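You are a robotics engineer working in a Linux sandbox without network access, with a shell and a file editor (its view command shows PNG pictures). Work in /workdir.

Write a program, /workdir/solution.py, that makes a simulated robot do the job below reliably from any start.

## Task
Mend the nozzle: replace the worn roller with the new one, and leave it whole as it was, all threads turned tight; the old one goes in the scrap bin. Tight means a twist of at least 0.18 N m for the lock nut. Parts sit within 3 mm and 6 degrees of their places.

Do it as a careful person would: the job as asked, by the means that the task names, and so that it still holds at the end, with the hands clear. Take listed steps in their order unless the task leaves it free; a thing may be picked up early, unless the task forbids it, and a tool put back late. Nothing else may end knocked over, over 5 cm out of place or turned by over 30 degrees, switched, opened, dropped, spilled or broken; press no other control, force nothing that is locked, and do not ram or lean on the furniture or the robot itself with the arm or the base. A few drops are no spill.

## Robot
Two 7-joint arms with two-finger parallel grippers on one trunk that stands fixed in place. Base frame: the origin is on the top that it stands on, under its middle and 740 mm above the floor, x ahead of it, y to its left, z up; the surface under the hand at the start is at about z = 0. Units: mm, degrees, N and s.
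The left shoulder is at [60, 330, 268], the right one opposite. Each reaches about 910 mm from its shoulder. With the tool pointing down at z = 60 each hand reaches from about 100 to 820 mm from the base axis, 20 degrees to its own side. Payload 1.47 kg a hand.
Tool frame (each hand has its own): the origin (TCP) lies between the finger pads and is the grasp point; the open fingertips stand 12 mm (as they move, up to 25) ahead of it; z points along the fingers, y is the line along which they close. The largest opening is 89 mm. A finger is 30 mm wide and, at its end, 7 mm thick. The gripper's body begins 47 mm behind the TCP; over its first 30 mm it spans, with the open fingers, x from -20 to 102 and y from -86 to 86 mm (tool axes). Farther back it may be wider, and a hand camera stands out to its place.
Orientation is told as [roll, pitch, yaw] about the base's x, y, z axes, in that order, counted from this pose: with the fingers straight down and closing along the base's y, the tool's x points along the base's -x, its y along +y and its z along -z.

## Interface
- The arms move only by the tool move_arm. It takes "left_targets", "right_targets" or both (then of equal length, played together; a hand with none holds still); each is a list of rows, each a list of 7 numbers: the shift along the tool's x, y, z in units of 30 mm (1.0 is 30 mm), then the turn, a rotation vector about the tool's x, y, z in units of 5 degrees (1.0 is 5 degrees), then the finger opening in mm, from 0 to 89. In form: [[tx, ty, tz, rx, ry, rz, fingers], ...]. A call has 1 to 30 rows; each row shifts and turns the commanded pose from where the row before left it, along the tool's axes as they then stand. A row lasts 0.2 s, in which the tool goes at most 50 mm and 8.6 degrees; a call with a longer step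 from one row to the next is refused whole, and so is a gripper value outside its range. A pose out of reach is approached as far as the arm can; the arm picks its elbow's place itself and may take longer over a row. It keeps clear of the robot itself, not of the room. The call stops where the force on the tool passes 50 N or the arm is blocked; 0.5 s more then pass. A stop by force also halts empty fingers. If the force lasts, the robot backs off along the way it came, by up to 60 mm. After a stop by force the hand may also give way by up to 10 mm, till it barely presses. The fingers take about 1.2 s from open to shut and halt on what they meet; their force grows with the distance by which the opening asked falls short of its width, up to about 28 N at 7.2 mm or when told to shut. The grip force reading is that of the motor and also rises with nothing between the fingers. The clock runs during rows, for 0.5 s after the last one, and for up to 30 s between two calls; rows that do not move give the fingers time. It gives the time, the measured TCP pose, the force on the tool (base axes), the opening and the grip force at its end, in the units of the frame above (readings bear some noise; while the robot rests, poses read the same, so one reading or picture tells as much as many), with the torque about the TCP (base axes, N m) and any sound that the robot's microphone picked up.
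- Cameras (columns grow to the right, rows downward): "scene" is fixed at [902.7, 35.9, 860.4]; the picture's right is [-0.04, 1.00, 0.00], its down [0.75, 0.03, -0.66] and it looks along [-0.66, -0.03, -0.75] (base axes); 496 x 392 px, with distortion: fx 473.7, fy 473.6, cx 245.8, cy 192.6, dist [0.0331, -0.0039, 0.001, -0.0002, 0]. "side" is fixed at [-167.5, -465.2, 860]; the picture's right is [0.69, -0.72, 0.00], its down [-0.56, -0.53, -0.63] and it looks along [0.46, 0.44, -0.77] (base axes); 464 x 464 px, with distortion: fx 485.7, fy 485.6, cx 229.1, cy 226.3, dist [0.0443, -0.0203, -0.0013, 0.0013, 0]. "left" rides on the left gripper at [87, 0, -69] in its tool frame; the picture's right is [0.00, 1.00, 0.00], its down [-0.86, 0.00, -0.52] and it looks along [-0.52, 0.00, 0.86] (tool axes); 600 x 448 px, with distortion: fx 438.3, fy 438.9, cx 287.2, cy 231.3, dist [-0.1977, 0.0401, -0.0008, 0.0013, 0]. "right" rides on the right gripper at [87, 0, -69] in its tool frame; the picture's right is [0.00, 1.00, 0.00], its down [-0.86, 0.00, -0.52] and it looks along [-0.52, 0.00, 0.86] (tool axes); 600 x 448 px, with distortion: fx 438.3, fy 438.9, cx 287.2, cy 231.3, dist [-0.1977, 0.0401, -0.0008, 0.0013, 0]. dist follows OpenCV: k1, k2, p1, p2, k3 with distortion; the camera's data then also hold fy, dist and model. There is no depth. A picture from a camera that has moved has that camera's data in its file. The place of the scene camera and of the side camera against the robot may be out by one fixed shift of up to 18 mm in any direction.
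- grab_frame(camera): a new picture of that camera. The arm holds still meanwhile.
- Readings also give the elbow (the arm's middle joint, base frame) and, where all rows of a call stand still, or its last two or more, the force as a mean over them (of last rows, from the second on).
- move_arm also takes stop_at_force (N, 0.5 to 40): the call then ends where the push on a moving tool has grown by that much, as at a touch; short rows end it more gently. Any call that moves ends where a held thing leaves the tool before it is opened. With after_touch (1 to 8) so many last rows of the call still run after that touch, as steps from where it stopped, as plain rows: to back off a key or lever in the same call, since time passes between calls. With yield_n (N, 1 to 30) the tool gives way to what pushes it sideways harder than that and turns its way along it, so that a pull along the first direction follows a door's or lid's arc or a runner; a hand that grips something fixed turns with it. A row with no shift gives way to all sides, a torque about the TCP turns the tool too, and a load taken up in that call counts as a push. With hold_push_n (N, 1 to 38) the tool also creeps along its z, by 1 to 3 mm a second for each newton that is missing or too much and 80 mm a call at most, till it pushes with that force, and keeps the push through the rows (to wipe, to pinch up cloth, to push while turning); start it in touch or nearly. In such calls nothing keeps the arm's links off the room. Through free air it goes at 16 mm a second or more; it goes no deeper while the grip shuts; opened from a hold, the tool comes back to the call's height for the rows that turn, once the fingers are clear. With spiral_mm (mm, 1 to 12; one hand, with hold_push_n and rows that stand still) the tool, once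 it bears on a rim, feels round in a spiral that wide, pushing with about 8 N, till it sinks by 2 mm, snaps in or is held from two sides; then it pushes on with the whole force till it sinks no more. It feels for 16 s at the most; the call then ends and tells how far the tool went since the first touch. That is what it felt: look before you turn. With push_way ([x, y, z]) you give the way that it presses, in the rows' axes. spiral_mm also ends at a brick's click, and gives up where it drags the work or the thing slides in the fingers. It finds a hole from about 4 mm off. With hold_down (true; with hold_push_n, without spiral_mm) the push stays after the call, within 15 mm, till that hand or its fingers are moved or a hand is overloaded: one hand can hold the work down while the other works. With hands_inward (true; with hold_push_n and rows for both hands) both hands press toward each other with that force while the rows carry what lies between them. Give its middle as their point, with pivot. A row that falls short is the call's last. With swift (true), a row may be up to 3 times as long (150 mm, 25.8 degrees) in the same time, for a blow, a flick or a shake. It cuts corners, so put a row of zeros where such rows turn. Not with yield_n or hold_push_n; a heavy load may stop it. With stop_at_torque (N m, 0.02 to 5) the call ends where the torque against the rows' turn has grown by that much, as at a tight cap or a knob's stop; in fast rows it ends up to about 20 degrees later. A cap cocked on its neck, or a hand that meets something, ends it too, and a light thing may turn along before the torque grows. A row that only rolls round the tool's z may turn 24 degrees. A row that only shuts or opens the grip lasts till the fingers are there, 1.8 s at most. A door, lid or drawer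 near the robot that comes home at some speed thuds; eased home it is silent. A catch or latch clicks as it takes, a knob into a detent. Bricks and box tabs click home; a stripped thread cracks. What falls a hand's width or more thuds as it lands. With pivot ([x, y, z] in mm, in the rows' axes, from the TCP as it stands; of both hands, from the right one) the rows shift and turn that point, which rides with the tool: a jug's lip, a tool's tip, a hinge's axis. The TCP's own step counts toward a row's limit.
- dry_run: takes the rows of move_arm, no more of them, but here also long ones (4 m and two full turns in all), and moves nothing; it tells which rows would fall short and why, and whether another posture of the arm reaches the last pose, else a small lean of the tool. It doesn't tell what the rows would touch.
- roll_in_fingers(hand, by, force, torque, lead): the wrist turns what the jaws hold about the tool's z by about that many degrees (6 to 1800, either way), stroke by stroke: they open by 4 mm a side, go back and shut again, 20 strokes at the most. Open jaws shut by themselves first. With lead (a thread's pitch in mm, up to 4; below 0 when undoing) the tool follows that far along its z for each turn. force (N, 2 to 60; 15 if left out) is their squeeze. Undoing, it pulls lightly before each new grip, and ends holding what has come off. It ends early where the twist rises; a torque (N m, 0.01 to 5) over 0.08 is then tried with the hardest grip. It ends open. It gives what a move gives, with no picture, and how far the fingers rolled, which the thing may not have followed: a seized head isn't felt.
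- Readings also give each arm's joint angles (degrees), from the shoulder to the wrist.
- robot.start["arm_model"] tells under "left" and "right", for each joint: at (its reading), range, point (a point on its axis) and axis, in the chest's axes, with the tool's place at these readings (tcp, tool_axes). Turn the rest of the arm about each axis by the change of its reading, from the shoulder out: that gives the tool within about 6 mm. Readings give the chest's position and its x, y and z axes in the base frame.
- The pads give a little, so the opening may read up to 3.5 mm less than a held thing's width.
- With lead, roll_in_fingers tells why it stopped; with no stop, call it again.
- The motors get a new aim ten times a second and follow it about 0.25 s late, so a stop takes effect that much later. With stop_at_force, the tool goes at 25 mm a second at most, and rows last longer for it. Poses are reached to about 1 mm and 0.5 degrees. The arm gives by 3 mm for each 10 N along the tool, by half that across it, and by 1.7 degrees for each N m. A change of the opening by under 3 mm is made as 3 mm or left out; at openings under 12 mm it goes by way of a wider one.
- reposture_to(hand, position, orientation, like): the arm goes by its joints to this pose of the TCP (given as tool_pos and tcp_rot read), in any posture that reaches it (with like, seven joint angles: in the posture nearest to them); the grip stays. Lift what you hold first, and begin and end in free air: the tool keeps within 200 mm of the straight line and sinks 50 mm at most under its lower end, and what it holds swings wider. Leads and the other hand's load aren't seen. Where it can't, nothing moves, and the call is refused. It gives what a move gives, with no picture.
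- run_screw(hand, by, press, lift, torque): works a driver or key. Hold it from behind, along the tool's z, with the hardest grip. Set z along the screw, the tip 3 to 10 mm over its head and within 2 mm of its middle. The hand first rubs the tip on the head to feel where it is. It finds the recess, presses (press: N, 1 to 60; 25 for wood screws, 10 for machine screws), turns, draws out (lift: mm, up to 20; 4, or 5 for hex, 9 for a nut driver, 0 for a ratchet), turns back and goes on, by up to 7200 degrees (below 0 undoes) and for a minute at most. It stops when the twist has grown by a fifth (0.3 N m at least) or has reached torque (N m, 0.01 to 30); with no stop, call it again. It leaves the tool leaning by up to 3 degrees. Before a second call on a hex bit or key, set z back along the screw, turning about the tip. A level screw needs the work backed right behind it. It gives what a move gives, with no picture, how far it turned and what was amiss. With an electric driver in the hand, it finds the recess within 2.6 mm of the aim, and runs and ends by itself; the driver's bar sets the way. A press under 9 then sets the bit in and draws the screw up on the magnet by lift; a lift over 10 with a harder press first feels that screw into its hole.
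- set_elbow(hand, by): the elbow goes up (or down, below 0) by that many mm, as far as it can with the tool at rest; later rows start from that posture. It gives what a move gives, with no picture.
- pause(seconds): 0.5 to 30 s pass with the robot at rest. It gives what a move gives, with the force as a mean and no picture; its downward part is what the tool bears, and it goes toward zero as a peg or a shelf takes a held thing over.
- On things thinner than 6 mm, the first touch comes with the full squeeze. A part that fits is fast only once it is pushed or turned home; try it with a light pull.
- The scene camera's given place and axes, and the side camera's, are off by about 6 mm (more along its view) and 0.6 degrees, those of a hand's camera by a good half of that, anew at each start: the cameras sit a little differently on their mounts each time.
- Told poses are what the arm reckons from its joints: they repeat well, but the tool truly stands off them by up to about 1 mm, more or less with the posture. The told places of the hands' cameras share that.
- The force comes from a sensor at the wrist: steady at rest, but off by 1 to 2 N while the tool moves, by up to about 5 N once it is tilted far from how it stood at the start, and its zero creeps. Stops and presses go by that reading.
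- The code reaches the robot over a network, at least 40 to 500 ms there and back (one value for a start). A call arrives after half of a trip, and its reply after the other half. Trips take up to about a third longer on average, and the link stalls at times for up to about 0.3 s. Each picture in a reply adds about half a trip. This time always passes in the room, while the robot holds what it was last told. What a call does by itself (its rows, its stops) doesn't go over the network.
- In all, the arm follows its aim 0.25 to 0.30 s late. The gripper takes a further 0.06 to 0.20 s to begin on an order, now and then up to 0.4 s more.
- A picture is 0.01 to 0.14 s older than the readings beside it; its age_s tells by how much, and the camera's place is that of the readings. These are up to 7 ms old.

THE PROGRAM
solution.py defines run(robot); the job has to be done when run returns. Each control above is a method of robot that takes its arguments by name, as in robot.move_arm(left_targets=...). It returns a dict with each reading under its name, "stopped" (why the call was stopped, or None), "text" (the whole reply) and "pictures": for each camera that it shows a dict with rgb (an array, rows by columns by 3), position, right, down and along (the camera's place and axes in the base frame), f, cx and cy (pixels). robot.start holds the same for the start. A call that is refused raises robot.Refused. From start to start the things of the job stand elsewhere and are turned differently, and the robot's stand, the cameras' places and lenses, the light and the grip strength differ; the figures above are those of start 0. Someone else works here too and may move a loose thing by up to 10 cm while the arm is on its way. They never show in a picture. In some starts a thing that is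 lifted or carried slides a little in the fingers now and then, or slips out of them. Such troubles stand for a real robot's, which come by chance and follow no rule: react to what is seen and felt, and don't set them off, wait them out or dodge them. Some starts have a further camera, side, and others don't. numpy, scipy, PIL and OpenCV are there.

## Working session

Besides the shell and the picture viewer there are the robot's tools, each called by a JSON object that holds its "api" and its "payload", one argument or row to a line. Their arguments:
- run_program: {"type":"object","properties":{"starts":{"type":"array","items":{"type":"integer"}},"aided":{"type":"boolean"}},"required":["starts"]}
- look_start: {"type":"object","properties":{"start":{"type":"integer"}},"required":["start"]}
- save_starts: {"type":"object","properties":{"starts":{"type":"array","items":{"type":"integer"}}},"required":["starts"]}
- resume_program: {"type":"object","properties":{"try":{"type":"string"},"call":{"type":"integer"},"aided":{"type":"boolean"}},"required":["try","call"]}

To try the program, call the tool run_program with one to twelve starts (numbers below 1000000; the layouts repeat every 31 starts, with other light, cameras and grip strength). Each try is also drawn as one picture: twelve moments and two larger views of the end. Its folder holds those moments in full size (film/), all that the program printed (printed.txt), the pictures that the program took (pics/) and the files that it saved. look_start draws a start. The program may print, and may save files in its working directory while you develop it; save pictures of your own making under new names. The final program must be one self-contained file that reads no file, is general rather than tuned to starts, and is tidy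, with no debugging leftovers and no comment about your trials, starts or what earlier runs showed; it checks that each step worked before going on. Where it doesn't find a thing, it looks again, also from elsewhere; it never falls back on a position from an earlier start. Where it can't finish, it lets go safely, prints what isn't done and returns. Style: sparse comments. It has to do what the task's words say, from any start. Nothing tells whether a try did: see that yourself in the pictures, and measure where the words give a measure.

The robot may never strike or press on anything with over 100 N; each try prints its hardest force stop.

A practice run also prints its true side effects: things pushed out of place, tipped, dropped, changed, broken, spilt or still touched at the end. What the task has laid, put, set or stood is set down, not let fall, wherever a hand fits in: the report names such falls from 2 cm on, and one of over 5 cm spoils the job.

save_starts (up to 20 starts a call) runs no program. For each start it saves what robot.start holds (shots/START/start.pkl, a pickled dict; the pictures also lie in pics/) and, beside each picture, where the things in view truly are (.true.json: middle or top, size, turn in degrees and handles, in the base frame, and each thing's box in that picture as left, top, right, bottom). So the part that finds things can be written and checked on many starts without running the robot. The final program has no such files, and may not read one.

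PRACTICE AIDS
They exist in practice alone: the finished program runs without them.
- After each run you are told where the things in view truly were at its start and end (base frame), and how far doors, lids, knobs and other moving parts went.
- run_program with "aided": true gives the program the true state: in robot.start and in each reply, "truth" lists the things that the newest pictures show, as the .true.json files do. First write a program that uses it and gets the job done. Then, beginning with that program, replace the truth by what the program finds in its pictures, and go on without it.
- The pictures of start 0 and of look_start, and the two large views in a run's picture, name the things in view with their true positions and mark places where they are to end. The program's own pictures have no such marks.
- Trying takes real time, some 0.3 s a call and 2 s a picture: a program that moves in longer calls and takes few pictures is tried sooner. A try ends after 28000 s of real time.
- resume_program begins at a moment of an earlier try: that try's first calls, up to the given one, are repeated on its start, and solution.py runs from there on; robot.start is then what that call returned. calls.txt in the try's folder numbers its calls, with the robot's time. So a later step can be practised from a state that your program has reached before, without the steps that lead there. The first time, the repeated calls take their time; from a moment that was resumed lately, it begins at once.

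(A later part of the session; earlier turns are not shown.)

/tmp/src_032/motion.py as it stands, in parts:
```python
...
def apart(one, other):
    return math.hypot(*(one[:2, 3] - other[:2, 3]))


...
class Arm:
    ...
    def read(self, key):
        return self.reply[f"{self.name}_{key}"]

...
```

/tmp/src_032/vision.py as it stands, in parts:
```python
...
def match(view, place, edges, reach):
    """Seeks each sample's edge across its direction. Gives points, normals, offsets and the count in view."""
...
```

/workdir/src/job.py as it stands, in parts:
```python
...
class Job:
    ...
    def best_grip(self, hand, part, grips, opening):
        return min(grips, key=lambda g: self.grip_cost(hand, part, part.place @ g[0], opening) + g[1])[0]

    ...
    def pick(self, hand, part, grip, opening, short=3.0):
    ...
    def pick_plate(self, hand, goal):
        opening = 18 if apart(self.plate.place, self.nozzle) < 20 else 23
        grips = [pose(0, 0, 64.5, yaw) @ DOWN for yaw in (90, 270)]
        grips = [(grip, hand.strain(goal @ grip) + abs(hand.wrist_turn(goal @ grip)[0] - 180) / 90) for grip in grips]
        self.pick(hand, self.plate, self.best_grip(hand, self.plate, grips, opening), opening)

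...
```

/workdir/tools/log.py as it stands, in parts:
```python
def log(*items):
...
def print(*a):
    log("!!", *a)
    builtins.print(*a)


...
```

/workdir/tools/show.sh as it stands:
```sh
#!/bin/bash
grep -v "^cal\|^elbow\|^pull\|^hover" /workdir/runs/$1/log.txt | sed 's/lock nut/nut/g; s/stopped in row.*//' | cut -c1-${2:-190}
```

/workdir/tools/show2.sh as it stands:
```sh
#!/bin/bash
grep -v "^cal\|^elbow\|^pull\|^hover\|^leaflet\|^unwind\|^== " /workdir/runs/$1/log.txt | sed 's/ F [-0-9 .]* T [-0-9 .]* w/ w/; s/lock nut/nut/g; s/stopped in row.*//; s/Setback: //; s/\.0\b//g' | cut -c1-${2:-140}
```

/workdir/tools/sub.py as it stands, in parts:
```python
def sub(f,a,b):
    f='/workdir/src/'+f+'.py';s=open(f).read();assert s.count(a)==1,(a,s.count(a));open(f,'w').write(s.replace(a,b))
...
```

```bash
cd /workdir; tools/show2.sh 032_start22 170 | sed -n '1,200p' | grep -v "^loc nut\|^park nut" | head -70; ls runs/032_start22/pics | head -5; ls runs/032_start22/pics | wc -l
```

```text
loc sole plate <350 -80.5 -0.5 / 0 -0 0.4> 1
pick sole plate [r t427 p 349.5 -80 63.9 w18] 64.01
park sole plate -0.89 [r t441 p 190.6 -79.6 30.3 w14.1 STOP] <190 -80 -34 / 0 0 0> 5.24 0 (9.8 -15.2 60.7 165.5 31.9 25.6 -49.3)
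loc sole plate <189.9 -80.1 -33.1 / 0.2 0 -0.3> 1
loc scrap bin <264.9 244.8 -2 / 0.4 -0 0.1> 1
loc worn roller <282.3 -80.4 36 / 0.1 0 0.1> 0.88
feel [l t487 p 283.1 -81.9 65.1 w40.8]
worn [l t490 p 283.1 -82.2 52.6 w39.6]
held worn roller <-0.1 -0 -0.3 / -0.3 -0 -0.1> 0.45
held worn roller <-0.1 0 0.1 / -0 -0 -0> 0.43
bin -0.28 [l t504 p 265.4 244.1 44.3 w39.6 STOP]
loc scrap bin <264.8 244.6 -1.8 / 0.1 0 0.2> 0.99
loc worn roller <264.6 245.2 27.3 / 0.4 0 -0> 0.87
unseen new roller [r t526 p 206.9 -525.5 164.6 w88.5]
unseen new roller [r t528 p 130.4 -525 165 w88.5]
heldup [r t532 p 137.2 -507.2 148.8 w88.5] <143.9 -482.7 61.3 / 180 -30 45> (-30.6 -115.5 -50.2 180.9 -54.3 97.8 13.3)
!! the right hand was held up (out of reach).
unseen new roller [r t540 p 188.3 -532 165.3 w88.5]
unseen new roller [r t546 p 144 -482.1 61.6 w88.5]
heldup [r t552 p 133.2 -494.9 140.5 w88.5] <114.4 -512.2 164.7 / -180 -8 -135> (-47.5 -115.9 -61.3 181.1 -50 95.8 -26)
!! the right hand was held up (out of reach).
unseen new roller [r t560 p 223.9 -513 165.6 w88.5]
unseen new roller [r t563 p 148.7 -532 165.3 w88.5]
unseen new roller [r t570 p 143.6 -482.6 61.7 w88.5]
loc new roller <258.5 -354.4 22.3 / 1.5 -0 55.8> 0.76
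roll 2.79
shell <350 -79.8 -0 / -0 -0 0.2> 1
pick new roller [r t592 p 286.9 -371.9 37.3 w51.6] 36.83
grip <0 -31.2 15.8 / 180 0 -89.9>
held new roller <-0 -0.2 1.6 / 0.4 -0 0> 0.67
low end -0.14 [r t607 p 282.3 -48.8 87.4 w39.9]
pushed 4 [r t613 p 282.4 -52.3 89.3 w39.9]
level [r t616 p 282.6 -49.7 76.9 w39.9]
down [r t617 p 282.5 -49.6 71.8 w39.9]
loc new roller <282.6 -80.6 35.7 / -0.4 -0 -0.2> 0.78
loc sole plate <189.7 -80.3 -33.6 / 0 -0 -0.3> 1
shell <350.3 -81.5 -0 / -0 -0 -0> 1
pick sole plate [r t644 p 189.8 -80.1 39.2 w22.8] 30.95
!! the fingers can't get at the sole plate.
loc sole plate <189.8 -80.4 -33.3 / -0 -0 -0.3> 1
shell <350.6 -81.6 -0 / -0 -0 -0> 1
pick sole plate [r t669 p 189.5 -79.6 39.1 w23.1] 31.17
!! the fingers can't get at the sole plate.
loc sole plate <189.4 -80.1 -35 / 0.3 0 -0.4> 1
shell <350.3 -81.3 -0 / -0 -0 -0> 1
pick sole plate [r t690 p 189.5 -80.9 39.2 w22.5] 29.53
!! the fingers can't get at the sole plate.
loc sole plate <189.8 -80.3 -34.1 / 0.2 0 -0.4> 1
shell <350.2 -81.6 -0 / -0 -0 -0> 1
pick sole plate [r t715 p 189.6 -80.5 39.2 w22.5] 30.37
!! the fingers can't get at the sole plate.
loc sole plate <189.8 -80.3 -34.1 / 0.1 -0 -0.4> 1
shell <350.3 -81.5 -0 / -0 -0 0> 1
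pick sole plate [r t736 p 189.8 -81.7 38.5 w23.1] 30.43
!! the fingers can't get at the sole plate.
loc sole plate <189.8 -80.3 -33.8 / 0.1 -0 -0.3> 1
shell <350.4 -81.4 -0 / -0 -0 -0> 1
pick sole plate [r t761 p 189.3 -80.6 39.1 w23.1] 30.73
!! the fingers can't get at the sole plate.
loc sole plate <189.9 -80.5 -34 / 0.1 -0 -0.4> 1
shell <350.8 -81.8 -0 / -0 -0 -0> 1
pick sole plate [r t782 p 190.7 -80.4 39 w22.8] 30.49
!! the fingers can't get at the sole plate.
loc sole plate <189.9 -80.4 -33.6 / 0 -0 -0.3> 1
shell <350.3 -81.7 -0 / -0 -0 -0> 1
pick sole plate [r t807 p 190.3 -80 39.1 w23.1] 30.9
!! the fingers can't get at the sole plate.
loc sole plate <189.9 -80.5 -33.7 / 0 -0 -0.4> 1
shell <350.4 -81.3 -0 / -0 -0 0> 1
pick sole plate [r t828 p 190 -81 39 w23.7] 30.81
000_left.json
000_left.png
000_right.json
000_right.png
000_scene.json
232
```

```bash
cd /workdir; tools/show.sh 032_start25 170 | sed -n '/^plate/,$p' | head -30; grep -n " 6[2-6][0-9]\.[0-9] s" runs/032_start25/calls.txt
```

```text
plate 17.67 [r t632 p 351.2 -30.4 82.7 F 0 -0 -1 T 0.03 -0.16 -0.08 w14.0 STOP]
spiral -1.13 [r t650 p 352.8 -29.5 63.9 F -1 -0 5 T -0.12 -0.11 -0.75 w14.5]
heldup [r t654 p 346 -28.8 94.9 F -0 -0 -0 T 0.05 -0.06 -0.01 w20.5] <352.6 -29.6 98.9 / -179.6 0 -88.2> (38.3 2.2 8.2 138.7 -0.6 39.2 133.5)
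!! Setback: the right hand was held up (out of reach).
unwind [r t656 p 346.8 -28.6 125.2 F -1 -0 -0 T 0.04 -0.12 -0.01 w20.5] (38.2 -1.5 8.3 137 0.2 44.5 132.8)
loc sole plate <355.1 -29.1 17.8 / 0.2 -8.6 -0.1> 1
pick sole plate [r t680 p 345.2 -29.3 82.1 F -1 -0 -0 T 0.06 -0.1 0 w18.0] 81.6
park sole plate -0.25 [r t695 p 190.3 -27.4 30.6 F -1 -0 -1 T 0.08 -0.17 0 w14.0 STOP] <190 -28 -34 / 0 0 0> 6.31 0.28 (67 -1 -0.3 157.9 0.6 22.9 -24)
loc sole plate <189.8 -27.5 -33.4 / -0.1 -0 0> 1
shell <350.9 -30.4 -0 / -0 -0 0> 1
pick sole plate [r t723 p 190.4 -27.7 39.7 F -1 -0 -0 T 0.05 -0.1 0 w22.8] 31.09
!! Setback: the fingers can't get at the sole plate.
loc sole plate <189.9 -27.3 -33.4 / 0.1 -0 0.1> 1
shell <350.6 -30.5 -0 / -0 -0 0> 1
pick sole plate [r t752 p 189.5 -27.5 39.6 F -1 -0 -0 T 0.06 -0.1 -0.01 w23.2] 31.07
!! Setback: the fingers can't get at the sole plate.
loc sole plate <190.6 -27.6 -31.7 / -0.2 -0 0.1> 0.99
shell <350.6 -30.5 -0 / -0 -0 -0.1> 1
pick sole plate [r t776 p 190.5 -27.4 33 F -1 -0 0 T 0.06 -0.1 -0.01 w22.8] 32.76
held sole plate <-0.2 -1 -1.6 / -0.1 -0.2 0> 0.86
plate 2.36 [r t790 p 352.1 -30.6 67.1 F -1 -1 4 T -0.34 0.02 -0.05 w14.0 STOP]
loc sole plate <350.6 -31 0 / 0 0 0> 1
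== putting back the sole plate 797.4 call 399
loc nut <303.7 -208 12 / -0 0 0> 0.94
pick nut [r t812 p 304 -203.6 32.3 F -1 -0 -0 T 0.05 -0.1 -0.01 w36.0] 32.01
held nut <2.1 0.3 -1.3 / 0 -0.5 -0> 0.62
stud (0.3 0.8) 0.98
set 0.1 [r t823 p 350.7 -102.2 75.3 F 0 1 -3 T 0.11 -0.08 0 w26.0 STOP]
twists 11 -0.02 (14.9 10.7 12.7 3.5 12.4 19.2 11.1 19.4 21.4 15.7 25.7 15.1 8.3 8.7 25.7 27.6)
loc nut <351.4 -105.9 49.1 / -0.2 1.2 -0> 0.97
323:323 620.5 s move_arm
324:324 624.5 s move_arm
325:325 627.1 s move_arm
326:326 627.1 s grab_frame
327:327 628.0 s move_arm
328:328 631.7 s move_arm
329:329 650.3 s move_arm
330:330 652.7 s move_arm
331:331 653.9 s move_arm
332:332 655.9 s move_arm
333:333 659.9 s move_arm
334:334 662.0 s reposture_to
335:335 666.0 s move_arm
336:336 666.1 s grab_frame
337:337 668.3 s set_elbow
```

```bash
cd /workdir; python3 - <<'E'
exec(open('tools/sub.py').read())
sub('job','''        opening = 18 if apart(self.plate.place, self.nozzle) < 20 else 23
''','')
sub('job','self.pick(hand, self.plate, self.best_grip(hand, self.plate, grips, opening), opening)','self.pick(hand, self.plate, self.best_grip(hand, self.plate, grips, 18), 18)')
E
cat tools/sub.py; cat tools/build.sh; cat tools/log.py
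cat > /tmp/x1.py <<'E'


def run(robot):
    print(robot.start["text"])
    for rows in ([[0]*6+[0]]*3, [[0]*6+[20.5]]*3, [[0,0,-4/30,0,0,0,20.5]], [[0,0,-4/30,0,0,0,20.5]], [[0,0,-4/30,0,0,0,20.5]], [[0,0,-4/30,0,0,0,20.5]], [[0,0,-10/30,0,0,0,20.5]]*2):
        r = robot.move_arm(right_targets=rows)
        print({k[6:]: r[k] for k in r if k.startswith("right_") and k[6:] in ("tool_pos", "tcp_rot", "ft_force", "torque", "grip_width")}, r["stopped"])
E
tools/build.sh dev /tmp/x1.py
```

```text
def sub(f,a,b):
    f='/workdir/src/'+f+'.py';s=open(f).read();assert s.count(a)==1,(a,s.count(a));open(f,'w').write(s.replace(a,b))
def block(f,start,end,new):
    f='/workdir/src/'+f+'.py';s=open(f).read();assert s.count(start)==1,(start,s.count(start));i=s.index(start);j=s.index(end,i+1) if end else len(s);open(f,'w').write(s[:i]+new+s[j:])
#!/bin/bash
# build.sh dev [extra files] | final
cd /workdir
if [ "$1" = final ]; then cat src/{motion,vision,parts,hand,job}.py | grep -v '#D$' > solution.py
else shift; cat src/{motion,vision,parts,hand,job}.py tools/log.py "$@" > solution.py; fi
python3 -m py_compile solution.py && wc -l solution.py


def log(*items):
    out = []
    j = lambda v, n=1: " ".join("%g" % round(float(x), n) for x in np.ravel(v))
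    for item in items:
        if isinstance(item, Hand):
            out.append(f"[{item.name[0]} t{item.reply['t']:.0f} p {j(item.read('tool_pos'))} F {j(item.force, 0)} T {j(item.read('torque'), 2)} w{item.width}{' STOP' if item.reply['stopped'] else ''}]")
        elif isinstance(item, View):
            continue
        elif isinstance(item, np.ndarray) and item.shape == (4, 4):
            out.append(f"<{j(item[:3, 3])} / {j(Rotation.from_matrix(item[:3, :3]).as_euler('xyz', degrees=True))}>")
        elif isinstance(item, np.ndarray):
            out.append(f"({j(item)})")
        elif isinstance(item, (float, np.floating)):
            out.append("%g" % round(item, 2))
        else:
            out.append(str(item))
    with open("log.txt", "a") as f:
        f.write(" ".join(out) + "\n")


import builtins, warnings
warnings.simplefilter("ignore")
def print(*a):
    log("!!", *a)
    builtins.print(*a)


import pickle
CALLS = [0]
class Counting:
    def __init__(self, robot): self._r = robot
    def __getattr__(self, k):
        v = getattr(self._r, k)
        if k in ("start", "Refused") or not callable(v): return v
        def f(*a, **kw):
            CALLS[0] += 1
            return v(*a, **kw)
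        return f
def mark(job, name):
    log("==", name, max(h.reply["t"] for h in job.hands.values()), "call", CALLS[0])
    pickle.dump(dict(nozzle=job.nozzle, bare=np.packbits(job.bare), blocked=job.blocked, leaflet=job.leaflet, parts=[(p.place, None) for p in job.parts],
                     eyes={n: (h.eye.mount, h.eye.gain) for n, h in job.hands.items()}), open(f"state_{CALLS[0]}.pkl", "wb"))
def restore(robot, data):
    s = pickle.loads(data); job = Job(robot)
    job.nozzle, job.bare, job.blocked = s["nozzle"], np.unpackbits(s["bare"])[:len(CELLS)].astype(bool), s["blocked"]
    job.leaflet = s.get("leaflet") or leaflet_boxes(job.nozzle @ pose(115), 900, 500)
    for p, (a, b) in zip(job.parts, s["parts"]): p.place = a
    for n, h in job.hands.items(): h.eye.mount, h.eye.gain = s["eyes"][n]
    return job
_run = run
def run(robot):
    _run(Counting(robot))
1522 solution.py
```

{"api": "resume_program", "payload": {
  "try": "032_start25",
  "call": 329
}}

```text
start 25: the program ran to its end; ended at 658 s after 7 calls; force stops 1, the hardest at 50 N; side effects: none; picture: runs/033_start25/film.png
truly, at the start (base frame, mm): new roller middle [267.0, -411.0, 23.0], turned -24.0 degrees; sole plate middle [306.0, -30.0, 45.0], turned -90.0 degrees; lock nut middle [352.0, 46.0, 46.0], turned -90.0 degrees; lock nut middle [352.0, -106.0, 46.0], turned -90.0 degrees; worn roller middle [284.0, -30.0, 36.0], turned -90.0 degrees; scrap bin top [265.0, 295.0, 8.0], turned -90.0 degrees; scrap bin middle [265.0, 295.0, 35.0], turned -90.0 degrees; turbo nozzle middle [338.0, -30.0, 31.0], turned -90.0 degrees; leaflet middle [633.0, -86.0, 133.0], turned -91.0 degrees
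truly, at the end (base frame, mm): new roller middle [283.0, -31.0, 36.0], turned 90.0 degrees; sole plate middle [303.0, -30.0, 55.0], turned -90.0 degrees; lock nut middle [388.0, 156.0, 9.0], turned 45.0 degrees; lock nut middle [304.0, -209.0, 9.0], turned 75.0 degrees; worn roller middle [267.0, 297.0, 28.0], turned -90.0 degrees; scrap bin top [265.0, 295.0, 8.0], turned -90.0 degrees; turbo nozzle middle [337.0, -31.0, 31.0], turned -90.0 degrees; leaflet middle [633.0, -86.0, 133.0], turned -91.0 degrees; scrap bin middle [265.0, 295.0, 35.0], turned -90.0 degrees
t: 650.3
left_tool_pos: [298.7, 494.8, 349.5]
left_tcp_rot: [0.1, 0.3, -179.9]
left_ft_force: [0.5, 0.6, -0.2]
left_mean force: [0.56, 0.68, -0.19]
left_torque: [-0.1, 0.1, -0.02]
left_grip_width: 88.8
left_grasp_force: 0.0
left_joint angles: [-25.1, -36.8, -6.6, 129.2, -3.7, 87.3, -30.1]
left_elbow: [-64.0, 279.0, 534.0]
right_tool_pos: [352.6, -29.6, 64.0]
right_tcp_rot: [-0.4, 0.0, 91.9]
right_ft_force: [7.0, -2.0, 5.7]
right_mean force: [-0.54, -0.31, 5.17]
right_torque: [-0.12, -0.11, -0.75]
right_grip_width: 14.5
right_grasp_force: 27.5
right_joint angles: [38.4, 7.0, 7.3, 139.4, -2.1, 33.3, 135.5]
right_elbow: [124.0, -270.2, 551.8]
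right joints allow a turn about the tool's z of: [40.0, -350.0]
the right tool went since the first touch: [0.7, 0.1, -0.9]
chest position: [-0.0, 0.0, 268.0]
chest axes: [[1.0, 0.0, 0.0001], [0.0, 1.0, 0.0], [-0.0001, 0.0, 1.0]]
stops so far: 1, the hardest at 50 N
{'tool_pos': [352.6, -29.6, 64.0], 'tcp_rot': [-0.5, 0.0, 91.9], 'ft_force': [7.1, -2.0, 5.8], 'torque': [-0.13, -0.12, -0.77], 'grip_width': 14.5} None
{'tool_pos': [352.6, -29.8, 64.2], 'tcp_rot': [-0.5, 0.0, 91.4], 'ft_force': [-0.6, -0.3, -0.2], 'torque': [0.05, -0.1, 0.0], 'grip_width': 20.5} None
{'tool_pos': [349.0, -29.1, 64.6], 'tcp_rot': [-0.2, 0.1, 93.3], 'ft_force': [4.1, -0.7, -0.7], 'torque': [0.05, -0.14, -0.04], 'grip_width': 20.0} None
{'tool_pos': [348.8, -29.4, 67.5], 'tcp_rot': [-0.3, 0.1, 93.3], 'ft_force': [4.1, -0.5, -1.7], 'torque': [0.04, -0.19, -0.05], 'grip_width': 20.5} None
{'tool_pos': [348.6, -29.3, 71.3], 'tcp_rot': [-0.3, 0.1, 93.2], 'ft_force': [4.0, -0.3, -1.5], 'torque': [0.01, -0.23, -0.06], 'grip_width': 20.5} None
{'tool_pos': [348.8, -29.2, 75.5], 'tcp_rot': [-0.2, 0.1, 93.3], 'ft_force': [2.3, -0.6, -1.1], 'torque': [0.03, -0.19, -0.04], 'grip_width': 20.0} None
{'tool_pos': [346.6, -28.8, 95.6], 'tcp_rot': [0.0, 0.1, 93.4], 'ft_force': [-0.7, -0.5, -0.2], 'torque': [0.08, -0.12, 0.0], 'grip_width': 20.5} None
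```

```bash
cd /workdir; cat > /tmp/pl.py <<'E'
import re,glob
for f in sorted(glob.glob('runs/0[23]*/log.txt')):
    L=open(f).read().splitlines()
    sh=he=None
    for i,l in enumerate(L):
        m=re.match(r'shell <(\S+) (\S+)',l)
        if m: sh=tuple(map(float,m.groups()))
        m=re.match(r'held sole plate <(\S+) (\S+) (\S+) / (\S+) (\S+) ([^>]+)',l)
        if m: he=tuple(map(float,m.groups()))
        m=re.match(r'plate (\S+) \[(.) t\d+ p (\S+) (\S+) (\S+)',l)
        if m and sh and he:
            g,x,y=float(m[1]),float(m[3]),float(m[4])
            s=re.match(r'spiral (\S+) \[(.) t(\d+) p (\S+) (\S+) (\S+)',L[i+1])
            t0=int(re.search(r' t(\d+)',l)[1])
            print(f[5:-8].ljust(12),m[2],'gap %5.1f dx %5.1f dy %5.1f held %5.1f %5.1f pitch %4.1f'%(g,x-sh[0],y-sh[1],he[0],he[1],he[4]), '' if not s else 'then dx %5.1f dy %5.1f gap %s dt %d'%(float(s[4])-sh[0],float(s[5])-sh[1],s[1],int(s[3])-t0))
E
python3 /tmp/pl.py
```

```text
021_start0   l gap  18.4 dx  -0.3 dy   0.5 held  -0.5  -1.0 pitch -0.3 then dx   1.2 dy   0.4 gap 1.22 dt 5
021_start1   r gap  20.9 dx  -1.2 dy   0.3 held  -0.7   0.6 pitch -0.6 then dx   1.6 dy   0.9 gap 2.75 dt 8
023_start23  l gap  17.8 dx   0.5 dy   0.8 held  -0.5  -0.4 pitch -0.5 then dx   2.2 dy   1.0 gap -0.1 dt 5
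023_start26  l gap  -0.1 dx   0.7 dy  -0.1 held  -0.6  -0.4 pitch -0.6 
023_start28  r gap  18.6 dx  -0.5 dy  -0.4 held  -0.4   0.7 pitch -0.3 then dx  -0.2 dy  -0.2 gap 0.02 dt 3
023_start5   l gap   0.6 dx   0.0 dy  -0.2 held  -0.4  -1.2 pitch -0.4 
023_start7   l gap  17.8 dx   0.3 dy  -0.1 held  -0.7  -1.7 pitch -0.6 then dx   2.3 dy   0.2 gap -0.37 dt 6
026_start1   l gap  17.5 dx   0.2 dy  -1.1 held  -0.4  -1.1 pitch -0.2 then dx   2.4 dy   0.1 gap -0.47 dt 5
026_start10  r gap  -0.6 dx   0.7 dy  -0.8 held  -0.4   1.8 pitch -0.3 
026_start13  r gap  18.3 dx   0.1 dy   0.1 held  -0.2   0.5 pitch -0.1 then dx   2.4 dy  -0.2 gap 0.47 dt 6
026_start17  l gap  18.2 dx  -0.1 dy  -1.0 held  -0.5  -2.1 pitch -0.3 then dx   0.9 dy  -1.4 gap 0.24 dt 4
026_start2   r gap   0.2 dx  -0.1 dy   0.4 held  -0.5   0.4 pitch -0.4 
026_start27  l gap  17.5 dx   0.3 dy   0.4 held  -0.3  -0.6 pitch -0.2 then dx   2.5 dy   0.4 gap -0.59 dt 5
026_start3   r gap  -0.3 dx   0.5 dy   0.5 held  -0.3   0.8 pitch -0.2 
026_start4   l gap  -0.1 dx   0.5 dy   0.7 held  -0.7  -1.5 pitch -0.6 
026_start5   l gap  -1.2 dx   0.3 dy  -0.2 held  -0.5  -0.5 pitch -0.5 
026_start6   r gap  18.0 dx   0.5 dy   0.1 held  -0.4   0.3 pitch -0.3 then dx   1.7 dy   0.4 gap 0.2 dt 5
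026_start8   l gap  17.5 dx  -0.7 dy  -0.7 held  -0.6  -0.4 pitch -0.5 then dx   1.7 dy  -0.4 gap -0.48 dt 5
026_start9   l gap  18.4 dx   0.3 dy   0.0 held  -0.3  -0.2 pitch -0.2 then dx   1.5 dy  -0.9 gap 0.49 dt 5
029_start11  r gap  18.1 dx  -0.2 dy   0.6 held  -0.5   1.2 pitch -0.4 then dx   2.0 dy   0.4 gap 0.16 dt 5
029_start12  l gap  18.1 dx   0.3 dy  -0.6 held  -0.4  -0.7 pitch -0.3 then dx   1.8 dy  -1.0 gap -0.11 dt 6
029_start14  l gap  17.9 dx  -0.1 dy  -1.6 held  -0.6  -0.3 pitch -0.5 then dx   2.1 dy   0.4 gap -0.54 dt 7
029_start15  l gap  21.6 dx   0.5 dy   1.0 held  -0.8  -2.1 pitch -0.5 then dx   1.6 dy  -0.3 gap 3.63 dt 4
029_start15  l gap   3.7 dx   1.8 dy   1.2 held  -0.6  -2.1 pitch -0.4 then dx   3.4 dy   1.4 gap 3.39 dt 15
029_start15  l gap  17.2 dx   0.5 dy   0.7 held  -0.6  -1.9 pitch -0.4 then dx   2.3 dy  -0.3 gap 3.77 dt 8
029_start15  l gap  14.8 dx   0.8 dy   1.0 held  -0.7  -1.5 pitch -0.4 then dx   0.5 dy  -2.1 gap 3.02 dt 18
029_start15  l gap  10.1 dx   1.4 dy  -0.1 held  -0.6  -1.3 pitch -0.4 then dx   1.6 dy  -1.3 gap 3.16 dt 18
029_start15  l gap  17.3 dx   1.1 dy   1.5 held  -0.6  -2.7 pitch -0.4 then dx  -0.1 dy  -1.3 gap 3.33 dt 19
029_start15  l gap  21.8 dx   0.6 dy   0.8 held  -0.5  -1.7 pitch -0.4 then dx   2.0 dy  -1.1 gap 4.05 dt 4
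029_start15  l gap  21.9 dx   1.1 dy   1.4 held  -0.6  -2.0 pitch -0.3 then dx   2.3 dy   0.0 gap 3.74 dt 4
029_start15  l gap  17.4 dx   0.6 dy   1.4 held  -0.7  -2.0 pitch -0.5 then dx   2.2 dy  -0.6 gap 2.95 dt 19
029_start16  l gap  17.9 dx   0.1 dy  -0.5 held  -0.4  -1.3 pitch -0.3 then dx   1.6 dy  -0.5 gap -0.63 dt 5
029_start18  r gap  16.9 dx   0.2 dy   0.0 held  -0.4   1.1 pitch -0.3 then dx  -0.5 dy  -0.4 gap -0.76 dt 9
029_start19  r gap  17.7 dx   0.0 dy   0.9 held  -0.5  -0.8 pitch -0.4 then dx   1.7 dy   0.9 gap -0.23 dt 6
029_start3   r gap   0.5 dx   0.6 dy   0.6 held  -0.3   0.3 pitch -0.2 
029_start4   l gap  -0.2 dx  -0.1 dy   0.4 held  -0.4  -0.8 pitch -0.3 
029_start8   r gap  -0.7 dx   0.5 dy   1.5 held  -0.3   1.0 pitch -0.2 
029_start9   l gap  18.2 dx   1.2 dy   1.0 held  -0.4  -0.6 pitch -0.3 then dx   2.2 dy   1.6 gap -0.73 dt 19
032_start25  r gap  17.7 dx   0.8 dy   0.2 held  -0.8  -0.9 pitch -0.6 then dx   2.4 dy   1.1 gap -1.13 dt 18
032_start25  r gap   2.4 dx   1.5 dy  -0.1 held  -0.2  -1.0 pitch -0.2 
032_start29  r gap   0.0 dx   0.8 dy   0.2 held  -0.1  -0.5 pitch  0.1 
032_start30  l gap  18.7 dx   0.9 dy   1.4 held  -0.8  -1.2 pitch -0.6 then dx   1.7 dy   0.4 gap 0.88 dt 4
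032_start7   l gap  -1.3 dx   1.4 dy  -1.0 held  -0.1  -1.3 pitch  0.0 
```

```bash
cd /workdir; cat > /tmp/pl2.py <<'E'
import re,glob
n=0
for f in sorted(glob.glob('runs/0[23]*/log.txt')):
    L=open(f).read().splitlines()
    for i,l in enumerate(L):
        m=re.match(r'set (\S+) \[(.) t(\d+) p (\S+) (\S+) (\S+)',l)
        if m:
            n+=1
            s=re.match(r'spiral (\S+) \[(.) t(\d+) p (\S+) (\S+) (\S+)',L[i+1])
            if s:
                print(f[5:-8].ljust(12),m[2],'gap',m[1],'then',s[1],'d %.1f %.1f'%(float(s[4])-float(m[4]),float(s[5])-float(m[5])),'dt',int(s[3])-int(m[3]),'STOP' in L[i+1], L[i+2][:60])
print(n)
E
python3 /tmp/pl2.py
```

```text
021_start0   r gap 4.48 then -0.39 d 1.2 -1.9 dt 8 True hover lock nut (0.5 -1.9 0.3) 1
023_start23  r gap 4.17 then 0.04 d 1.4 -0.7 dt 11 True hover lock nut (0.4 -1.4 0) 1
023_start26  l gap 4.87 then 0.46 d -0.3 -1.0 dt 17 False hover lock nut (0.1 -0.6 0.1) 1
023_start28  l gap 3.96 then -2.23 d -0.7 -1.8 dt 8 True hover lock nut (-0.7 -0.1 -0.2) 1
023_start5   l gap 4.44 then -0.28 d -0.7 3.3 dt 8 True hover lock nut (-0.7 3.2 -0.6) 1
023_start7   r gap 4.5 then 0.11 d -2.0 -2.3 dt 17 False !! Setback: the right hand was held up (out of reach).
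023_start7   l gap 4.99 then -0.01 d -2.0 -0.7 dt 8 True hover lock nut (-0.8 -0.7 -0.3) 1
026_start1   r gap 3.6 then -0.73 d -1.8 -0.5 dt 18 False hover lock nut (-2.2 -0.6 0.1) 1
026_start10  r gap 3.48 then -0.88 d -2.5 1.9 dt 7 True hover lock nut (-1.4 1.6 -0.5) 1
026_start17  l gap 3.88 then -0.61 d -2.2 0.3 dt 8 True hover lock nut (-2.1 -0.3 -0.2) 1
026_start4   r gap 3.12 then -1.53 d -0.2 -0.1 dt 8 True hover lock nut (-0.1 -0.3 -0.5) 0.99
026_start5   l gap 3.74 then -0.72 d -2.0 -0.7 dt 17 False hover lock nut (-2.3 -0.6 -0.2) 1
026_start6   l gap 4.47 then -1.68 d -0.3 -1.8 dt 4 True hover lock nut (-1.3 0.7 -0.9) 1
026_start8   r gap 5.38 then 0.28 d -1.6 0.2 dt 4 True hover lock nut (-0.5 -0.1 -0.1) 1
026_start8   l gap 4.48 then -0.44 d -2.9 -0.4 dt 9 True hover lock nut (-2.4 -0.6 -0.3) 1
029_start16  r gap 3.89 then 0.04 d -3.6 -0.9 dt 18 False heldup [r t728 p 343.3 -50.8 97 F -0 0 -0 T 0 0 0.01 w30.8] 
029_start16  l gap 4.19 then -0.23 d -2.4 0.3 dt 7 True hover lock nut (-2.1 0.7 -0.6) 1
029_start18  l gap 3.45 then -2.04 d -2.2 -1.8 dt 8 True hover lock nut (-1.7 -0.9 -0.3) 0.99
029_start3   l gap 4.78 then -0.05 d -2.5 -1.3 dt 8 True hover lock nut (-1.2 -2.1 -0.1) 1
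029_start4   l gap 3.2 then -2.14 d -0.8 -2.0 dt 18 False hover lock nut (-1.2 -0.9 -0.4) 1
029_start8   r gap 4.05 then -0.18 d -0.7 -1.7 dt 18 False hover lock nut (-0.1 -2 0.2) 1
029_start9   l gap 3.3 then -1.73 d 0.3 -2.4 dt 8 True hover lock nut (-0.8 -0.5 -0) 1
032_start25  l gap 4.5 then -1.75 d -1.7 1.1 dt 13 False hover lock nut (-1.5 1.9 -0.1) 1
032_start29  l gap 4.37 then -0.23 d -2.6 1.0 dt 8 True hover lock nut (-2 0.3 -0) 1
032_start29  l gap 4.72 then -0.08 d -0.4 1.1 dt 8 True hover lock nut (0.2 1 -0.4) 1
032_start7   r gap 4.9 then -0.34 d -2.9 0.2 dt 10 True hover lock nut (-2 -0.6 0.1) 1
63
```

```bash
cd /workdir; cat > /tmp/pl3.py <<'E'
import re,glob,numpy as np
R=[]
for f in sorted(glob.glob('runs/0[23]*/log.txt')):
    L=open(f).read().splitlines()
    for i,l in enumerate(L):
        m=re.match(r'stud \((\S+) (\S+)\) (\S+)',l)
        if m and L[i+1].startswith('set'):
            he=re.match(r'held lock nut <(\S+) (\S+) (\S+)',L[i-1])
            st=re.match(r'set (\S+) \[(.) t(\d+)',L[i+1])
            for k in L[i+2:i+4]:
                h=re.match(r'hover lock nut \((\S+) (\S+) (\S+)\)',k)
                if h:
                    R.append([float(m[1]),float(m[2]),float(h[1]),float(h[2]),float(st[1])])
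                    print(f[5:-8].ljust(12),st[2],'t',st[3],'stud %5s %5s (%s) hover %5s %5s gap %5s held %s %s'%(m[1],m[2],m[3],h[1],h[2],st[1],he[1],he[3]))
R=np.array(R)
for n,e in (('prior',R[:,:2]+R[:,2:4]),('fit',R[:,2:4])):
    print(n,e.mean(0).round(2),e.std(0).round(2))
E
python3 /tmp/pl3.py; sed -n 60,211p src/vision.py
```

```text
021_start0   r t 928 stud   1.1   2.3 (0.73) hover   0.5  -1.9 gap  4.48 held 0.5 -0.6
021_start0   l t 1154 stud   1.1     1 (0.75) hover  -0.3  -0.7 gap  0.59 held 1.1 -1.6
023_start23  r t 592 stud  -1.5   0.3 (1) hover   0.4  -1.4 gap  4.17 held 1.2 -0.7
023_start23  l t 795 stud   1.4  -0.9 (1) hover  -0.1  -0.2 gap  2.06 held 1.9 0.3
023_start26  r t 702 stud   0.9  -0.9 (1) hover  -0.4   0.2 gap -0.79 held 1.1 -1.2
023_start26  l t 929 stud   0.4   0.3 (1) hover   0.1  -0.6 gap  4.87 held 0.5 -1.9
023_start28  r t 676 stud     1   0.7 (0.98) hover  -0.9    -0 gap -0.77 held 0.7 -0.5
023_start28  l t 887 stud   0.5   1.8 (0.98) hover  -0.7  -0.1 gap  3.96 held 1 -1.1
023_start5   r t 600 stud   1.3   0.8 (1) hover  -0.4   0.1 gap -0.16 held 0.8 -1.7
023_start5   l t 783 stud   0.6  -0.5 (1) hover  -0.7   3.2 gap  4.44 held 1.2 -1.1
023_start7   l t 822 stud   0.3  -1.4 (1) hover  -0.8  -0.7 gap  4.99 held 1.8 -1.4
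026_start1   r t 622 stud  -0.3  -0.8 (0.96) hover  -2.2  -0.6 gap   3.6 held -0 -0.4
026_start1   l t 831 stud   1.2    -1 (1) hover  -0.2     0 gap -0.13 held 0.8 -1
026_start10  r t 713 stud     1   0.6 (1) hover  -1.4   1.6 gap  3.48 held -0.2 -0.1
026_start10  l t 915 stud   0.6   2.4 (1) hover   0.1   0.1 gap  0.14 held 0.1 -1.6
026_start13  r t 752 stud    -1  -0.1 (0.98) hover   0.2   0.1 gap -0.81 held 0.5 -0.7
026_start13  l t 947 stud   0.4   0.8 (0.98) hover  -0.2   0.5 gap -0.08 held 0.8 -1.1
026_start17  r t 587 stud   0.4   2.3 (1) hover  -0.1     0 gap  0.74 held 0.6 -1.7
026_start17  l t 766 stud   2.6   1.4 (1) hover  -2.1  -0.3 gap  3.88 held 1.1 -0.8
026_start2   r t 657 stud   0.7  -0.1 (1) hover  -0.1   0.1 gap   0.1 held 0.6 -1.3
026_start2   l t 856 stud   1.3     0 (1) hover  -0.3   0.2 gap  0.56 held 0.7 -2
026_start27  l t 641 stud  -0.7  -0.3 (1) hover  -0.4  -0.6 gap -0.95 held 0.7 -0.4
026_start27  l t 832 stud   1.1  -1.6 (1) hover  -0.1  -0.1 gap -1.25 held 0.5 -0.2
026_start4   r t 765 stud   1.7  -0.1 (1) hover  -0.1  -0.3 gap  3.12 held 0.5 -0.6
026_start5   r t 624 stud   1.7  -0.2 (1) hover  -0.2   0.1 gap  0.62 held 0.7 -1.1
026_start5   l t 807 stud   0.6  -0.2 (1) hover  -2.3  -0.6 gap  3.74 held 0.2 -0.7
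026_start6   r t 580 stud  -0.2   0.5 (0.96) hover  -0.1  -0.3 gap -0.75 held 0.2 -0
026_start6   l t 752 stud   1.2   1.3 (1) hover  -1.3   0.7 gap  4.47 held 2.1 -1.7
026_start8   r t 765 stud    -0   0.4 (0.93) hover  -0.5  -0.1 gap  5.38 held 0.8 -1.6
026_start8   l t 967 stud  -0.4   0.5 (1) hover  -2.4  -0.6 gap  4.48 held 1 -1.2
026_start9   r t 776 stud   0.5   0.4 (0.98) hover     0   0.2 gap -0.29 held 0.8 -0.9
026_start9   l t 976 stud   0.9   1.2 (1) hover  -0.5  -0.1 gap -0.67 held 1.4 -1.1
029_start11  r t 624 stud  -0.4  -0.1 (0.89) hover  -0.2     0 gap  0.16 held 0.5 -1.4
029_start11  l t 857 stud   0.6  -0.6 (0.98) hover  -0.5  -0.1 gap  0.31 held 1.5 -1.7
029_start12  r t 678 stud     1   0.1 (0.96) hover   0.1   0.3 gap  0.03 held 0.9 -1.4
029_start12  l t 893 stud   0.2   0.5 (0.94) hover   0.1     1 gap  2.64 held 1.7 -2
029_start14  r t 662 stud   1.2   0.2 (0.94) hover  -0.1   0.2 gap -0.25 held 0.7 -1.3
029_start14  l t 844 stud   1.2  -0.4 (1) hover  -0.8   0.3 gap -1.62 held 1.2 -1.5
029_start15  r t 1192 stud   2.1  -0.2 (0.96) hover   0.2   0.2 gap    -0 held 0.6 -1.2
029_start15  l t 1416 stud   2.7   0.2 (1) hover  -0.5  -0.3 gap  0.78 held -0.1 0.9
029_start16  l t 953 stud  -0.5  -1.9 (0.93) hover  -2.1   0.7 gap  4.19 held 1 -1.6
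029_start18  r t 594 stud   0.8   0.3 (0.94) hover   0.2   0.1 gap -0.01 held 0.7 -1.4
029_start18  l t 824 stud   1.2   1.4 (1) hover  -1.7  -0.9 gap  3.45 held 2.1 -2.2
029_start19  r t 623 stud   0.3    -0 (0.94) hover  -0.7     0 gap   0.2 held 0.3 -1.4
029_start19  l t 800 stud   2.1   1.1 (1) hover  -0.7     0 gap -0.07 held 1.2 -1.2
029_start3   r t 708 stud  -0.5  -0.9 (0.8) hover   0.3   0.2 gap -0.36 held 0.4 -0.6
029_start3   l t 890 stud   1.3     0 (0.91) hover  -1.2  -2.1 gap  4.78 held 1.6 -0.8
029_start4   r t 746 stud   1.8  -0.2 (0.93) hover   0.2  -0.3 gap  0.21 held -0.7 0.2
029_start4   l t 976 stud   3.2   0.2 (1) hover  -1.2  -0.9 gap   3.2 held 1.6 -2
029_start8   r t 649 stud   0.4    -0 (0.83) hover  -0.1    -2 gap  4.05 held 1.4 -1.4
029_start8   l t 832 stud   1.2  -2.8 (0.83) hover   0.1  -0.5 gap  0.26 held 1 -1.4
029_start9   r t 753 stud   0.7  -0.7 (0.96) hover  -0.1  -0.3 gap -0.25 held 0.7 -1.3
029_start9   l t 939 stud  -0.4  -0.5 (0.94) hover  -0.8  -0.5 gap   3.3 held 0.9 -1.4
032_start25  r t 823 stud   0.3   0.8 (0.98) hover   0.1  -0.3 gap   0.1 held 2.1 -1.3
032_start25  l t 1008 stud   2.3   0.9 (1) hover  -1.5   1.9 gap   4.5 held 0.6 -0.5
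032_start29  l t 648 stud   0.3  -0.4 (0.85) hover    -2   0.3 gap  4.37 held 2.1 -0.8
032_start29  l t 934 stud   0.4    -0 (0.98) hover   0.2     1 gap  4.72 held 1.6 -1
032_start30  r t 883 stud  -0.5    -1 (1) hover   0.4     0 gap -0.22 held 0.5 -0.9
032_start30  l t 1061 stud  -0.2   0.7 (1) hover   0.4    -0 gap  0.04 held 1.4 -1.5
032_start7   r t 812 stud   0.8   0.5 (0.98) hover    -2  -0.6 gap   4.9 held -0.1 1
032_start7   l t 1017 stud  -0.7   0.4 (1) hover   0.1  -0.2 gap  0.03 held 1.2 -0.1
prior [0.2  0.06] [1.11 1.22]
fit [-0.51 -0.08] [0.77 0.81]

    def rays(self, pixels):
        flat = cv2.undistortPointsIter(np.asarray(pixels, float).reshape(-1, 1, 2), self.lens, self.dist,
                                       None, None, (cv2.TERM_CRITERIA_COUNT, 20, 0)).reshape(-1, 2)
        return np.c_[flat, np.ones(len(flat))] @ self.frame[:3, :3].T

    def onto(self, pixels, z):
        rays, origin = self.rays(pixels), self.frame[:3, 3]
        return origin + rays * ((z - origin[2]) / np.minimum(rays[:, 2], -0.05))[:, None]

    @property
    def red(self):
        r, g, b = shares(self.rgb)
        return (r - g > 0.17) & (g - b < 0.07)

    @property
    def blue(self):
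        r, g, b = shares(self.rgb)
        return (b - r > 0.16) & (b - g > 0.06)

    def tan(self, least):
        r, g, b = shares(cv2.GaussianBlur(self.rgb, (0, 0), 1.2))
        mask = (g - b > least) & (g - b < 0.05) & (r - g < 0.08)
        return cv2.morphologyEx(mask.astype(np.uint8), cv2.MORPH_OPEN, np.ones((9, 9), np.uint8))

    def blobs(self, mask, z, bridge=1):
        """Outlines laid onto a height, as (place with y along the length, length, width)."""
        mask = cv2.morphologyEx(mask.astype(np.uint8), cv2.MORPH_CLOSE, np.ones((bridge, bridge), np.uint8))
        found = []
        for contour in cv2.findContours(mask, cv2.RETR_EXTERNAL, cv2.CHAIN_APPROX_NONE)[0]:
            if len(contour) >= 20:
                middle, size, angle = cv2.minAreaRect(self.onto(contour, z)[:, :2].astype(np.float32))
                found.append((pose(*middle, z, angle - 90 * (size[0] > size[1])), max(size), min(size)))
        return found

    def nearer(self, place, share):
        """The place slid along its line of sight to that share of its distance."""
        return pose(*(share - 1) * (place[:3, 3] - self.frame[:3, 3])) @ place


# ---------------------------------------------------------------- edge models
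# An edge sample is a point, its tangent, a point within the shape and the colour that is stronger within.

def line(start, end, within, colour, spacing=4.0):
    start, end = np.array(start, float), np.array(end, float)
    length = np.linalg.norm(end - start)
    count = max(2, round(length / spacing))
    points = start + np.outer((np.arange(count) + 1) / (count + 1), end - start)
    return np.c_[points, np.tile(np.r_[(end - start) / length, within, colour], (count, 1))]


def rectangle(x0, x1, y0, y1, z, colour):
    corners = [(x0, y0, z), (x1, y0, z), (x1, y1, z), (x0, y1, z)]
    within = np.mean(corners, axis=0)
    return np.vstack([line(corners[i - 1], corners[i], within, colour, 4.0 if i % 2 == 0 else 2.0) for i in range(4)])


def brinks(camera, x0, x1, y0, y1, z, colour, hollow=False):
    """Those sides of a top's or a hole's outline that hide their own wall from the camera."""
    edges = rectangle(x0, x1, y0, y1, z, colour)
    outward = np.cross(edges[:, 3:6], [0, 0, -1 if hollow else 1])
    return edges[((camera - edges[:, :3]) * outward).sum(1) < 0.15 * (camera[2] - z)]


def arc(middle, radius, within, colour, facing=0.0, half=math.pi, count=24):
    angles = facing + half * np.linspace(-1, 1, count + 2)[1:-1]
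    out = np.c_[np.cos(angles), np.sin(angles), np.zeros(count)]
    return np.c_[middle + radius * out, -out[:, 1], out[:, 0], out[:, 2], np.tile(np.r_[within, colour], (count, 1))]


def cylinder(camera, radius, low, high, colour, spacing=4.0, faces=True):
    """The outline of a cylinder along z as seen from the camera, with or without its end faces."""
    facing = math.atan2(camera[1], camera[0])
    seen = math.acos(min(radius / max(math.hypot(*camera[:2]), 1e-6), 1.0))
    within = (0, 0, (low + high) / 2)
    edges = []
    for end, z in ((-1, low), (1, high)):
        middle = np.array([0, 0, z])
        if faces and end * (camera[2] - z) > 0:
            edges.append(arc(middle, radius, middle, colour, facing + math.pi, math.pi - seen))
        elif seen:
            edges.append(arc(middle, radius, within, colour, facing, seen, 16))
        if seen:
            x, y = radius * math.cos(facing + end * seen), radius * math.sin(facing + end * seen)
            edges.append(line((x, y, low), (x, y, high), within, colour, spacing))
    return np.vstack(edges)


def beside(edges, camera, radius, low, high):
    """The samples whose lines of sight pass by a cylinder along z."""
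    sight = edges[:, :3] - camera
    ends = np.sort((np.array([low, high]) - camera[2]) / (sight[:, 2:] + 1e-9), axis=1)
    nearest = np.clip(-(sight[:, :2] @ camera[:2]) / ((sight[:, :2] ** 2).sum(1) + 1e-9), *ends.T)
    return edges[np.linalg.norm(camera[:2] + nearest[:, None] * sight[:, :2], axis=1) > radius]


def match(view, place, edges, reach):
    """Seeks each sample's edge across its direction. Gives points, normals, offsets and the count in view."""
    points = apply(place, edges[:, :3])
    pixels = view.project(points)
    keep = view.inside(pixels, 4)
    if not keep.any():
        return np.zeros((0, 3)), np.zeros((0, 2)), np.zeros(0), 0
    edges, points, pixels = edges[keep], points[keep], pixels[keep]
    along = view.project(apply(place, edges[:, :3] + 0.2 * edges[:, 3:6])) - pixels
    normals = along[:, ::-1] * [1, -1] / (np.linalg.norm(along, axis=1, keepdims=True) + 1e-9)
    normals *= np.sign(((pixels - view.project(apply(place, edges[:, 6:9]))) * normals).sum(1))[:, None]
    steps = np.arange(-reach - 2, reach + 3)
    probes = (pixels[:, None] + steps[None, :, None] * normals[:, None]).astype(np.float32)
    colours = cv2.remap(view.rgb, probes, None, cv2.INTER_LINEAR, borderMode=cv2.BORDER_REPLICATE)
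    profile = (colours * edges[:, None, 9:]).sum(2)
    fall = (profile[:, :-2] - profile[:, 2:]) / 2
    before, here, after = fall[:, :-2], fall[:, 1:-1], fall[:, 2:]
    peaks = np.where((here >= before) & (here >= after), here, 0)
    best = np.argmax(peaks * np.exp(-0.5 * (steps[2:-2] / reach) ** 2), axis=1)
    before, here, after, peak = (a[np.arange(len(best)), best] for a in (before, here, after, peaks))
    offsets = best - reach + 0.5 * (after - before) / np.maximum(2 * here - before - after, 1e-6)
    good = peak > 4.0
    return points[good], normals[good], ((pixels * normals).sum(1) + offsets)[good], len(points)


def fit(views, shape, place, slack, reaches=(10, 6, 3, 2), calibrate=False):
    """Moves a shape (and with calibrate the camera's mount) onto its edges in the views.

    slack is the expected error of the place along and about its own axes. Gives the place and the
    share of samples in view that found their edge.
    """
    start, eye = place, views[0].eye
    slack = np.r_[slack, [6, 6, 12, 1, 1, 1] if calibrate else []]
    change, score = np.zeros(len(slack)), 0.0
    mount = eye.mount

    def misses(change, matches):
        if calibrate:
            eye.mount = mount @ step_pose(change[6:])
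        moved = start @ step_pose(change[:6]) @ inv(place)
        return np.concatenate([(view.project(apply(moved, points)) * normals).sum(1) - offsets
                               for view, (points, normals, offsets, _) in zip(views, matches)])

    for reach in reaches:
        matches = [match(v, place, shape(apply(inv(place), v.frame[:3, 3])), reach) for v in views]
        if sum(len(m[0]) for m in matches) < 12:
            return place, 0.0
        for _ in range(4):
            miss = misses(change, matches)
            slopes = np.array([misses(change + 0.01 * unit, matches) - miss for unit in np.eye(len(slack))]).T / 0.01
            weights = 0.25 / (1 + (miss / (0.25 * reach)) ** 2)
            change = change - np.linalg.solve(slopes.T @ (slopes * weights[:, None]) + np.diag(slack ** -2.0),
                                              slopes.T @ (miss * weights) + change / slack ** 2)
        score = (np.abs(misses(change, matches)) < 1.5).sum() / sum(m[3] for m in matches)
        place = start @ step_pose(change[:6])
    return place, score
```

```bash
cd /workdir; cat > /tmp/x1.py <<'E'


def run(robot):
    def go(rows, **o):
        r = robot.move_arm(right_targets=rows, **o)
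        print(o, r["t"], *[r["right_"+k] for k in ("tool_pos", "tcp_rot", "ft_force", "torque", "grip_width")], r["stopped"])
    go([[0]*6+[0]]*3, yield_n=2)
    go([[0]*6+[20.5]]*3)
    go([[0,0,-4/30,0,0,0,20.5]])
    go([[0,0,-10/30,0,0,0,20.5]]*3)
E
tools/build.sh dev /tmp/x1.py
```

```text
1525 solution.py
```

{"api": "resume_program", "payload": {
  "try": "032_start25",
  "call": 329
}}

```text
start 25: the program ran to its end; ended at 657 s after 4 calls; force stops 0; side effects: none; picture: runs/034_start25/film.png
truly, at the start (base frame, mm): new roller middle [267.0, -411.0, 23.0], turned -24.0 degrees; sole plate middle [306.0, -30.0, 45.0], turned -90.0 degrees; lock nut middle [352.0, 46.0, 46.0], turned -90.0 degrees; lock nut middle [352.0, -106.0, 46.0], turned -90.0 degrees; worn roller middle [284.0, -30.0, 36.0], turned -90.0 degrees; scrap bin top [265.0, 295.0, 8.0], turned -90.0 degrees; scrap bin middle [265.0, 295.0, 35.0], turned -90.0 degrees; turbo nozzle middle [338.0, -30.0, 31.0], turned -90.0 degrees; leaflet middle [633.0, -86.0, 133.0], turned -91.0 degrees
truly, at the end (base frame, mm): new roller middle [283.0, -31.0, 36.0], turned 90.0 degrees; sole plate middle [303.0, -30.0, 55.0], turned -90.0 degrees; lock nut middle [388.0, 156.0, 9.0], turned 45.0 degrees; lock nut middle [304.0, -209.0, 9.0], turned 75.0 degrees; worn roller middle [267.0, 297.0, 28.0], turned -90.0 degrees; scrap bin top [265.0, 295.0, 8.0], turned -90.0 degrees; turbo nozzle middle [337.0, -31.0, 31.0], turned -90.0 degrees; leaflet middle [633.0, -86.0, 133.0], turned -91.0 degrees; scrap bin middle [265.0, 295.0, 35.0], turned -90.0 degrees
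{'yield_n': 2} 651.5 [352.6, -29.6, 64.0] [-0.5, 0.0, 91.9] [7.1, -2.0, 5.8] [-0.13, -0.12, -0.77] 14.5 None
{} 653.9 [352.6, -29.8, 64.2] [-0.5, 0.0, 91.4] [-0.6, -0.3, -0.2] [0.05, -0.1, 0.0] 20.5 None
{} 654.7 [349.0, -29.1, 64.6] [-0.2, 0.1, 93.3] [4.1, -0.7, -0.7] [0.05, -0.14, -0.04] 20.0 None
{} 656.7 [348.2, -29.0, 93.7] [0.0, 0.1, 93.4] [-0.8, -0.3, -0.2] [0.06, -0.12, 0.0] 20.5 None
```

```bash
cd /workdir; sed -i 's/go(\[\[0\]\*6+\[0\]\]\*3, yield_n=2)/go([[0]*6+[0]]*3, hold_push_n=4)/' /tmp/x1.py; grep -c hold_push /tmp/x1.py; tools/build.sh dev /tmp/x1.py
```

```text
1
1525 solution.py
```

{"api": "resume_program", "payload": {
  "try": "032_start25",
  "call": 329
}}

```text
start 25: the program ran to its end; ended at 657 s after 4 calls; force stops 0; side effects: none; picture: runs/035_start25/film.png
truly, at the start (base frame, mm): new roller middle [267.0, -411.0, 23.0], turned -24.0 degrees; sole plate middle [306.0, -30.0, 45.0], turned -90.0 degrees; lock nut middle [352.0, 46.0, 46.0], turned -90.0 degrees; lock nut middle [352.0, -106.0, 46.0], turned -90.0 degrees; worn roller middle [284.0, -30.0, 36.0], turned -90.0 degrees; scrap bin top [265.0, 295.0, 8.0], turned -90.0 degrees; scrap bin middle [265.0, 295.0, 35.0], turned -90.0 degrees; turbo nozzle middle [338.0, -30.0, 31.0], turned -90.0 degrees; leaflet middle [633.0, -86.0, 133.0], turned -91.0 degrees
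truly, at the end (base frame, mm): new roller middle [283.0, -31.0, 36.0], turned 90.0 degrees; sole plate middle [303.0, -31.0, 55.0], turned -90.0 degrees; lock nut middle [388.0, 156.0, 9.0], turned 45.0 degrees; lock nut middle [304.0, -209.0, 9.0], turned 75.0 degrees; worn roller middle [267.0, 297.0, 28.0], turned -90.0 degrees; scrap bin top [265.0, 295.0, 8.0], turned -90.0 degrees; turbo nozzle middle [337.0, -31.0, 31.0], turned -90.0 degrees; leaflet middle [633.0, -86.0, 133.0], turned -91.0 degrees; scrap bin middle [265.0, 295.0, 35.0], turned -90.0 degrees
{'hold_push_n': 4} 651.5 [352.4, -29.7, 64.0] [-0.5, 0.0, 91.8] [7.9, -1.0, 2.9] [0.09, -0.16, -0.79] 14.5 None
{} 653.9 [352.5, -29.8, 64.2] [-0.5, 0.0, 91.4] [-0.7, -0.5, 0.4] [0.04, -0.12, -0.01] 20.5 None
{} 654.7 [349.0, -29.0, 65.2] [-0.4, 0.0, 93.6] [3.2, -0.6, -0.9] [0.05, -0.15, -0.04] 20.0 None
{} 656.7 [348.0, -29.1, 94.7] [-0.3, 0.1, 93.7] [-0.8, -0.3, -0.2] [0.06, -0.11, 0.0] 20.5 None
```

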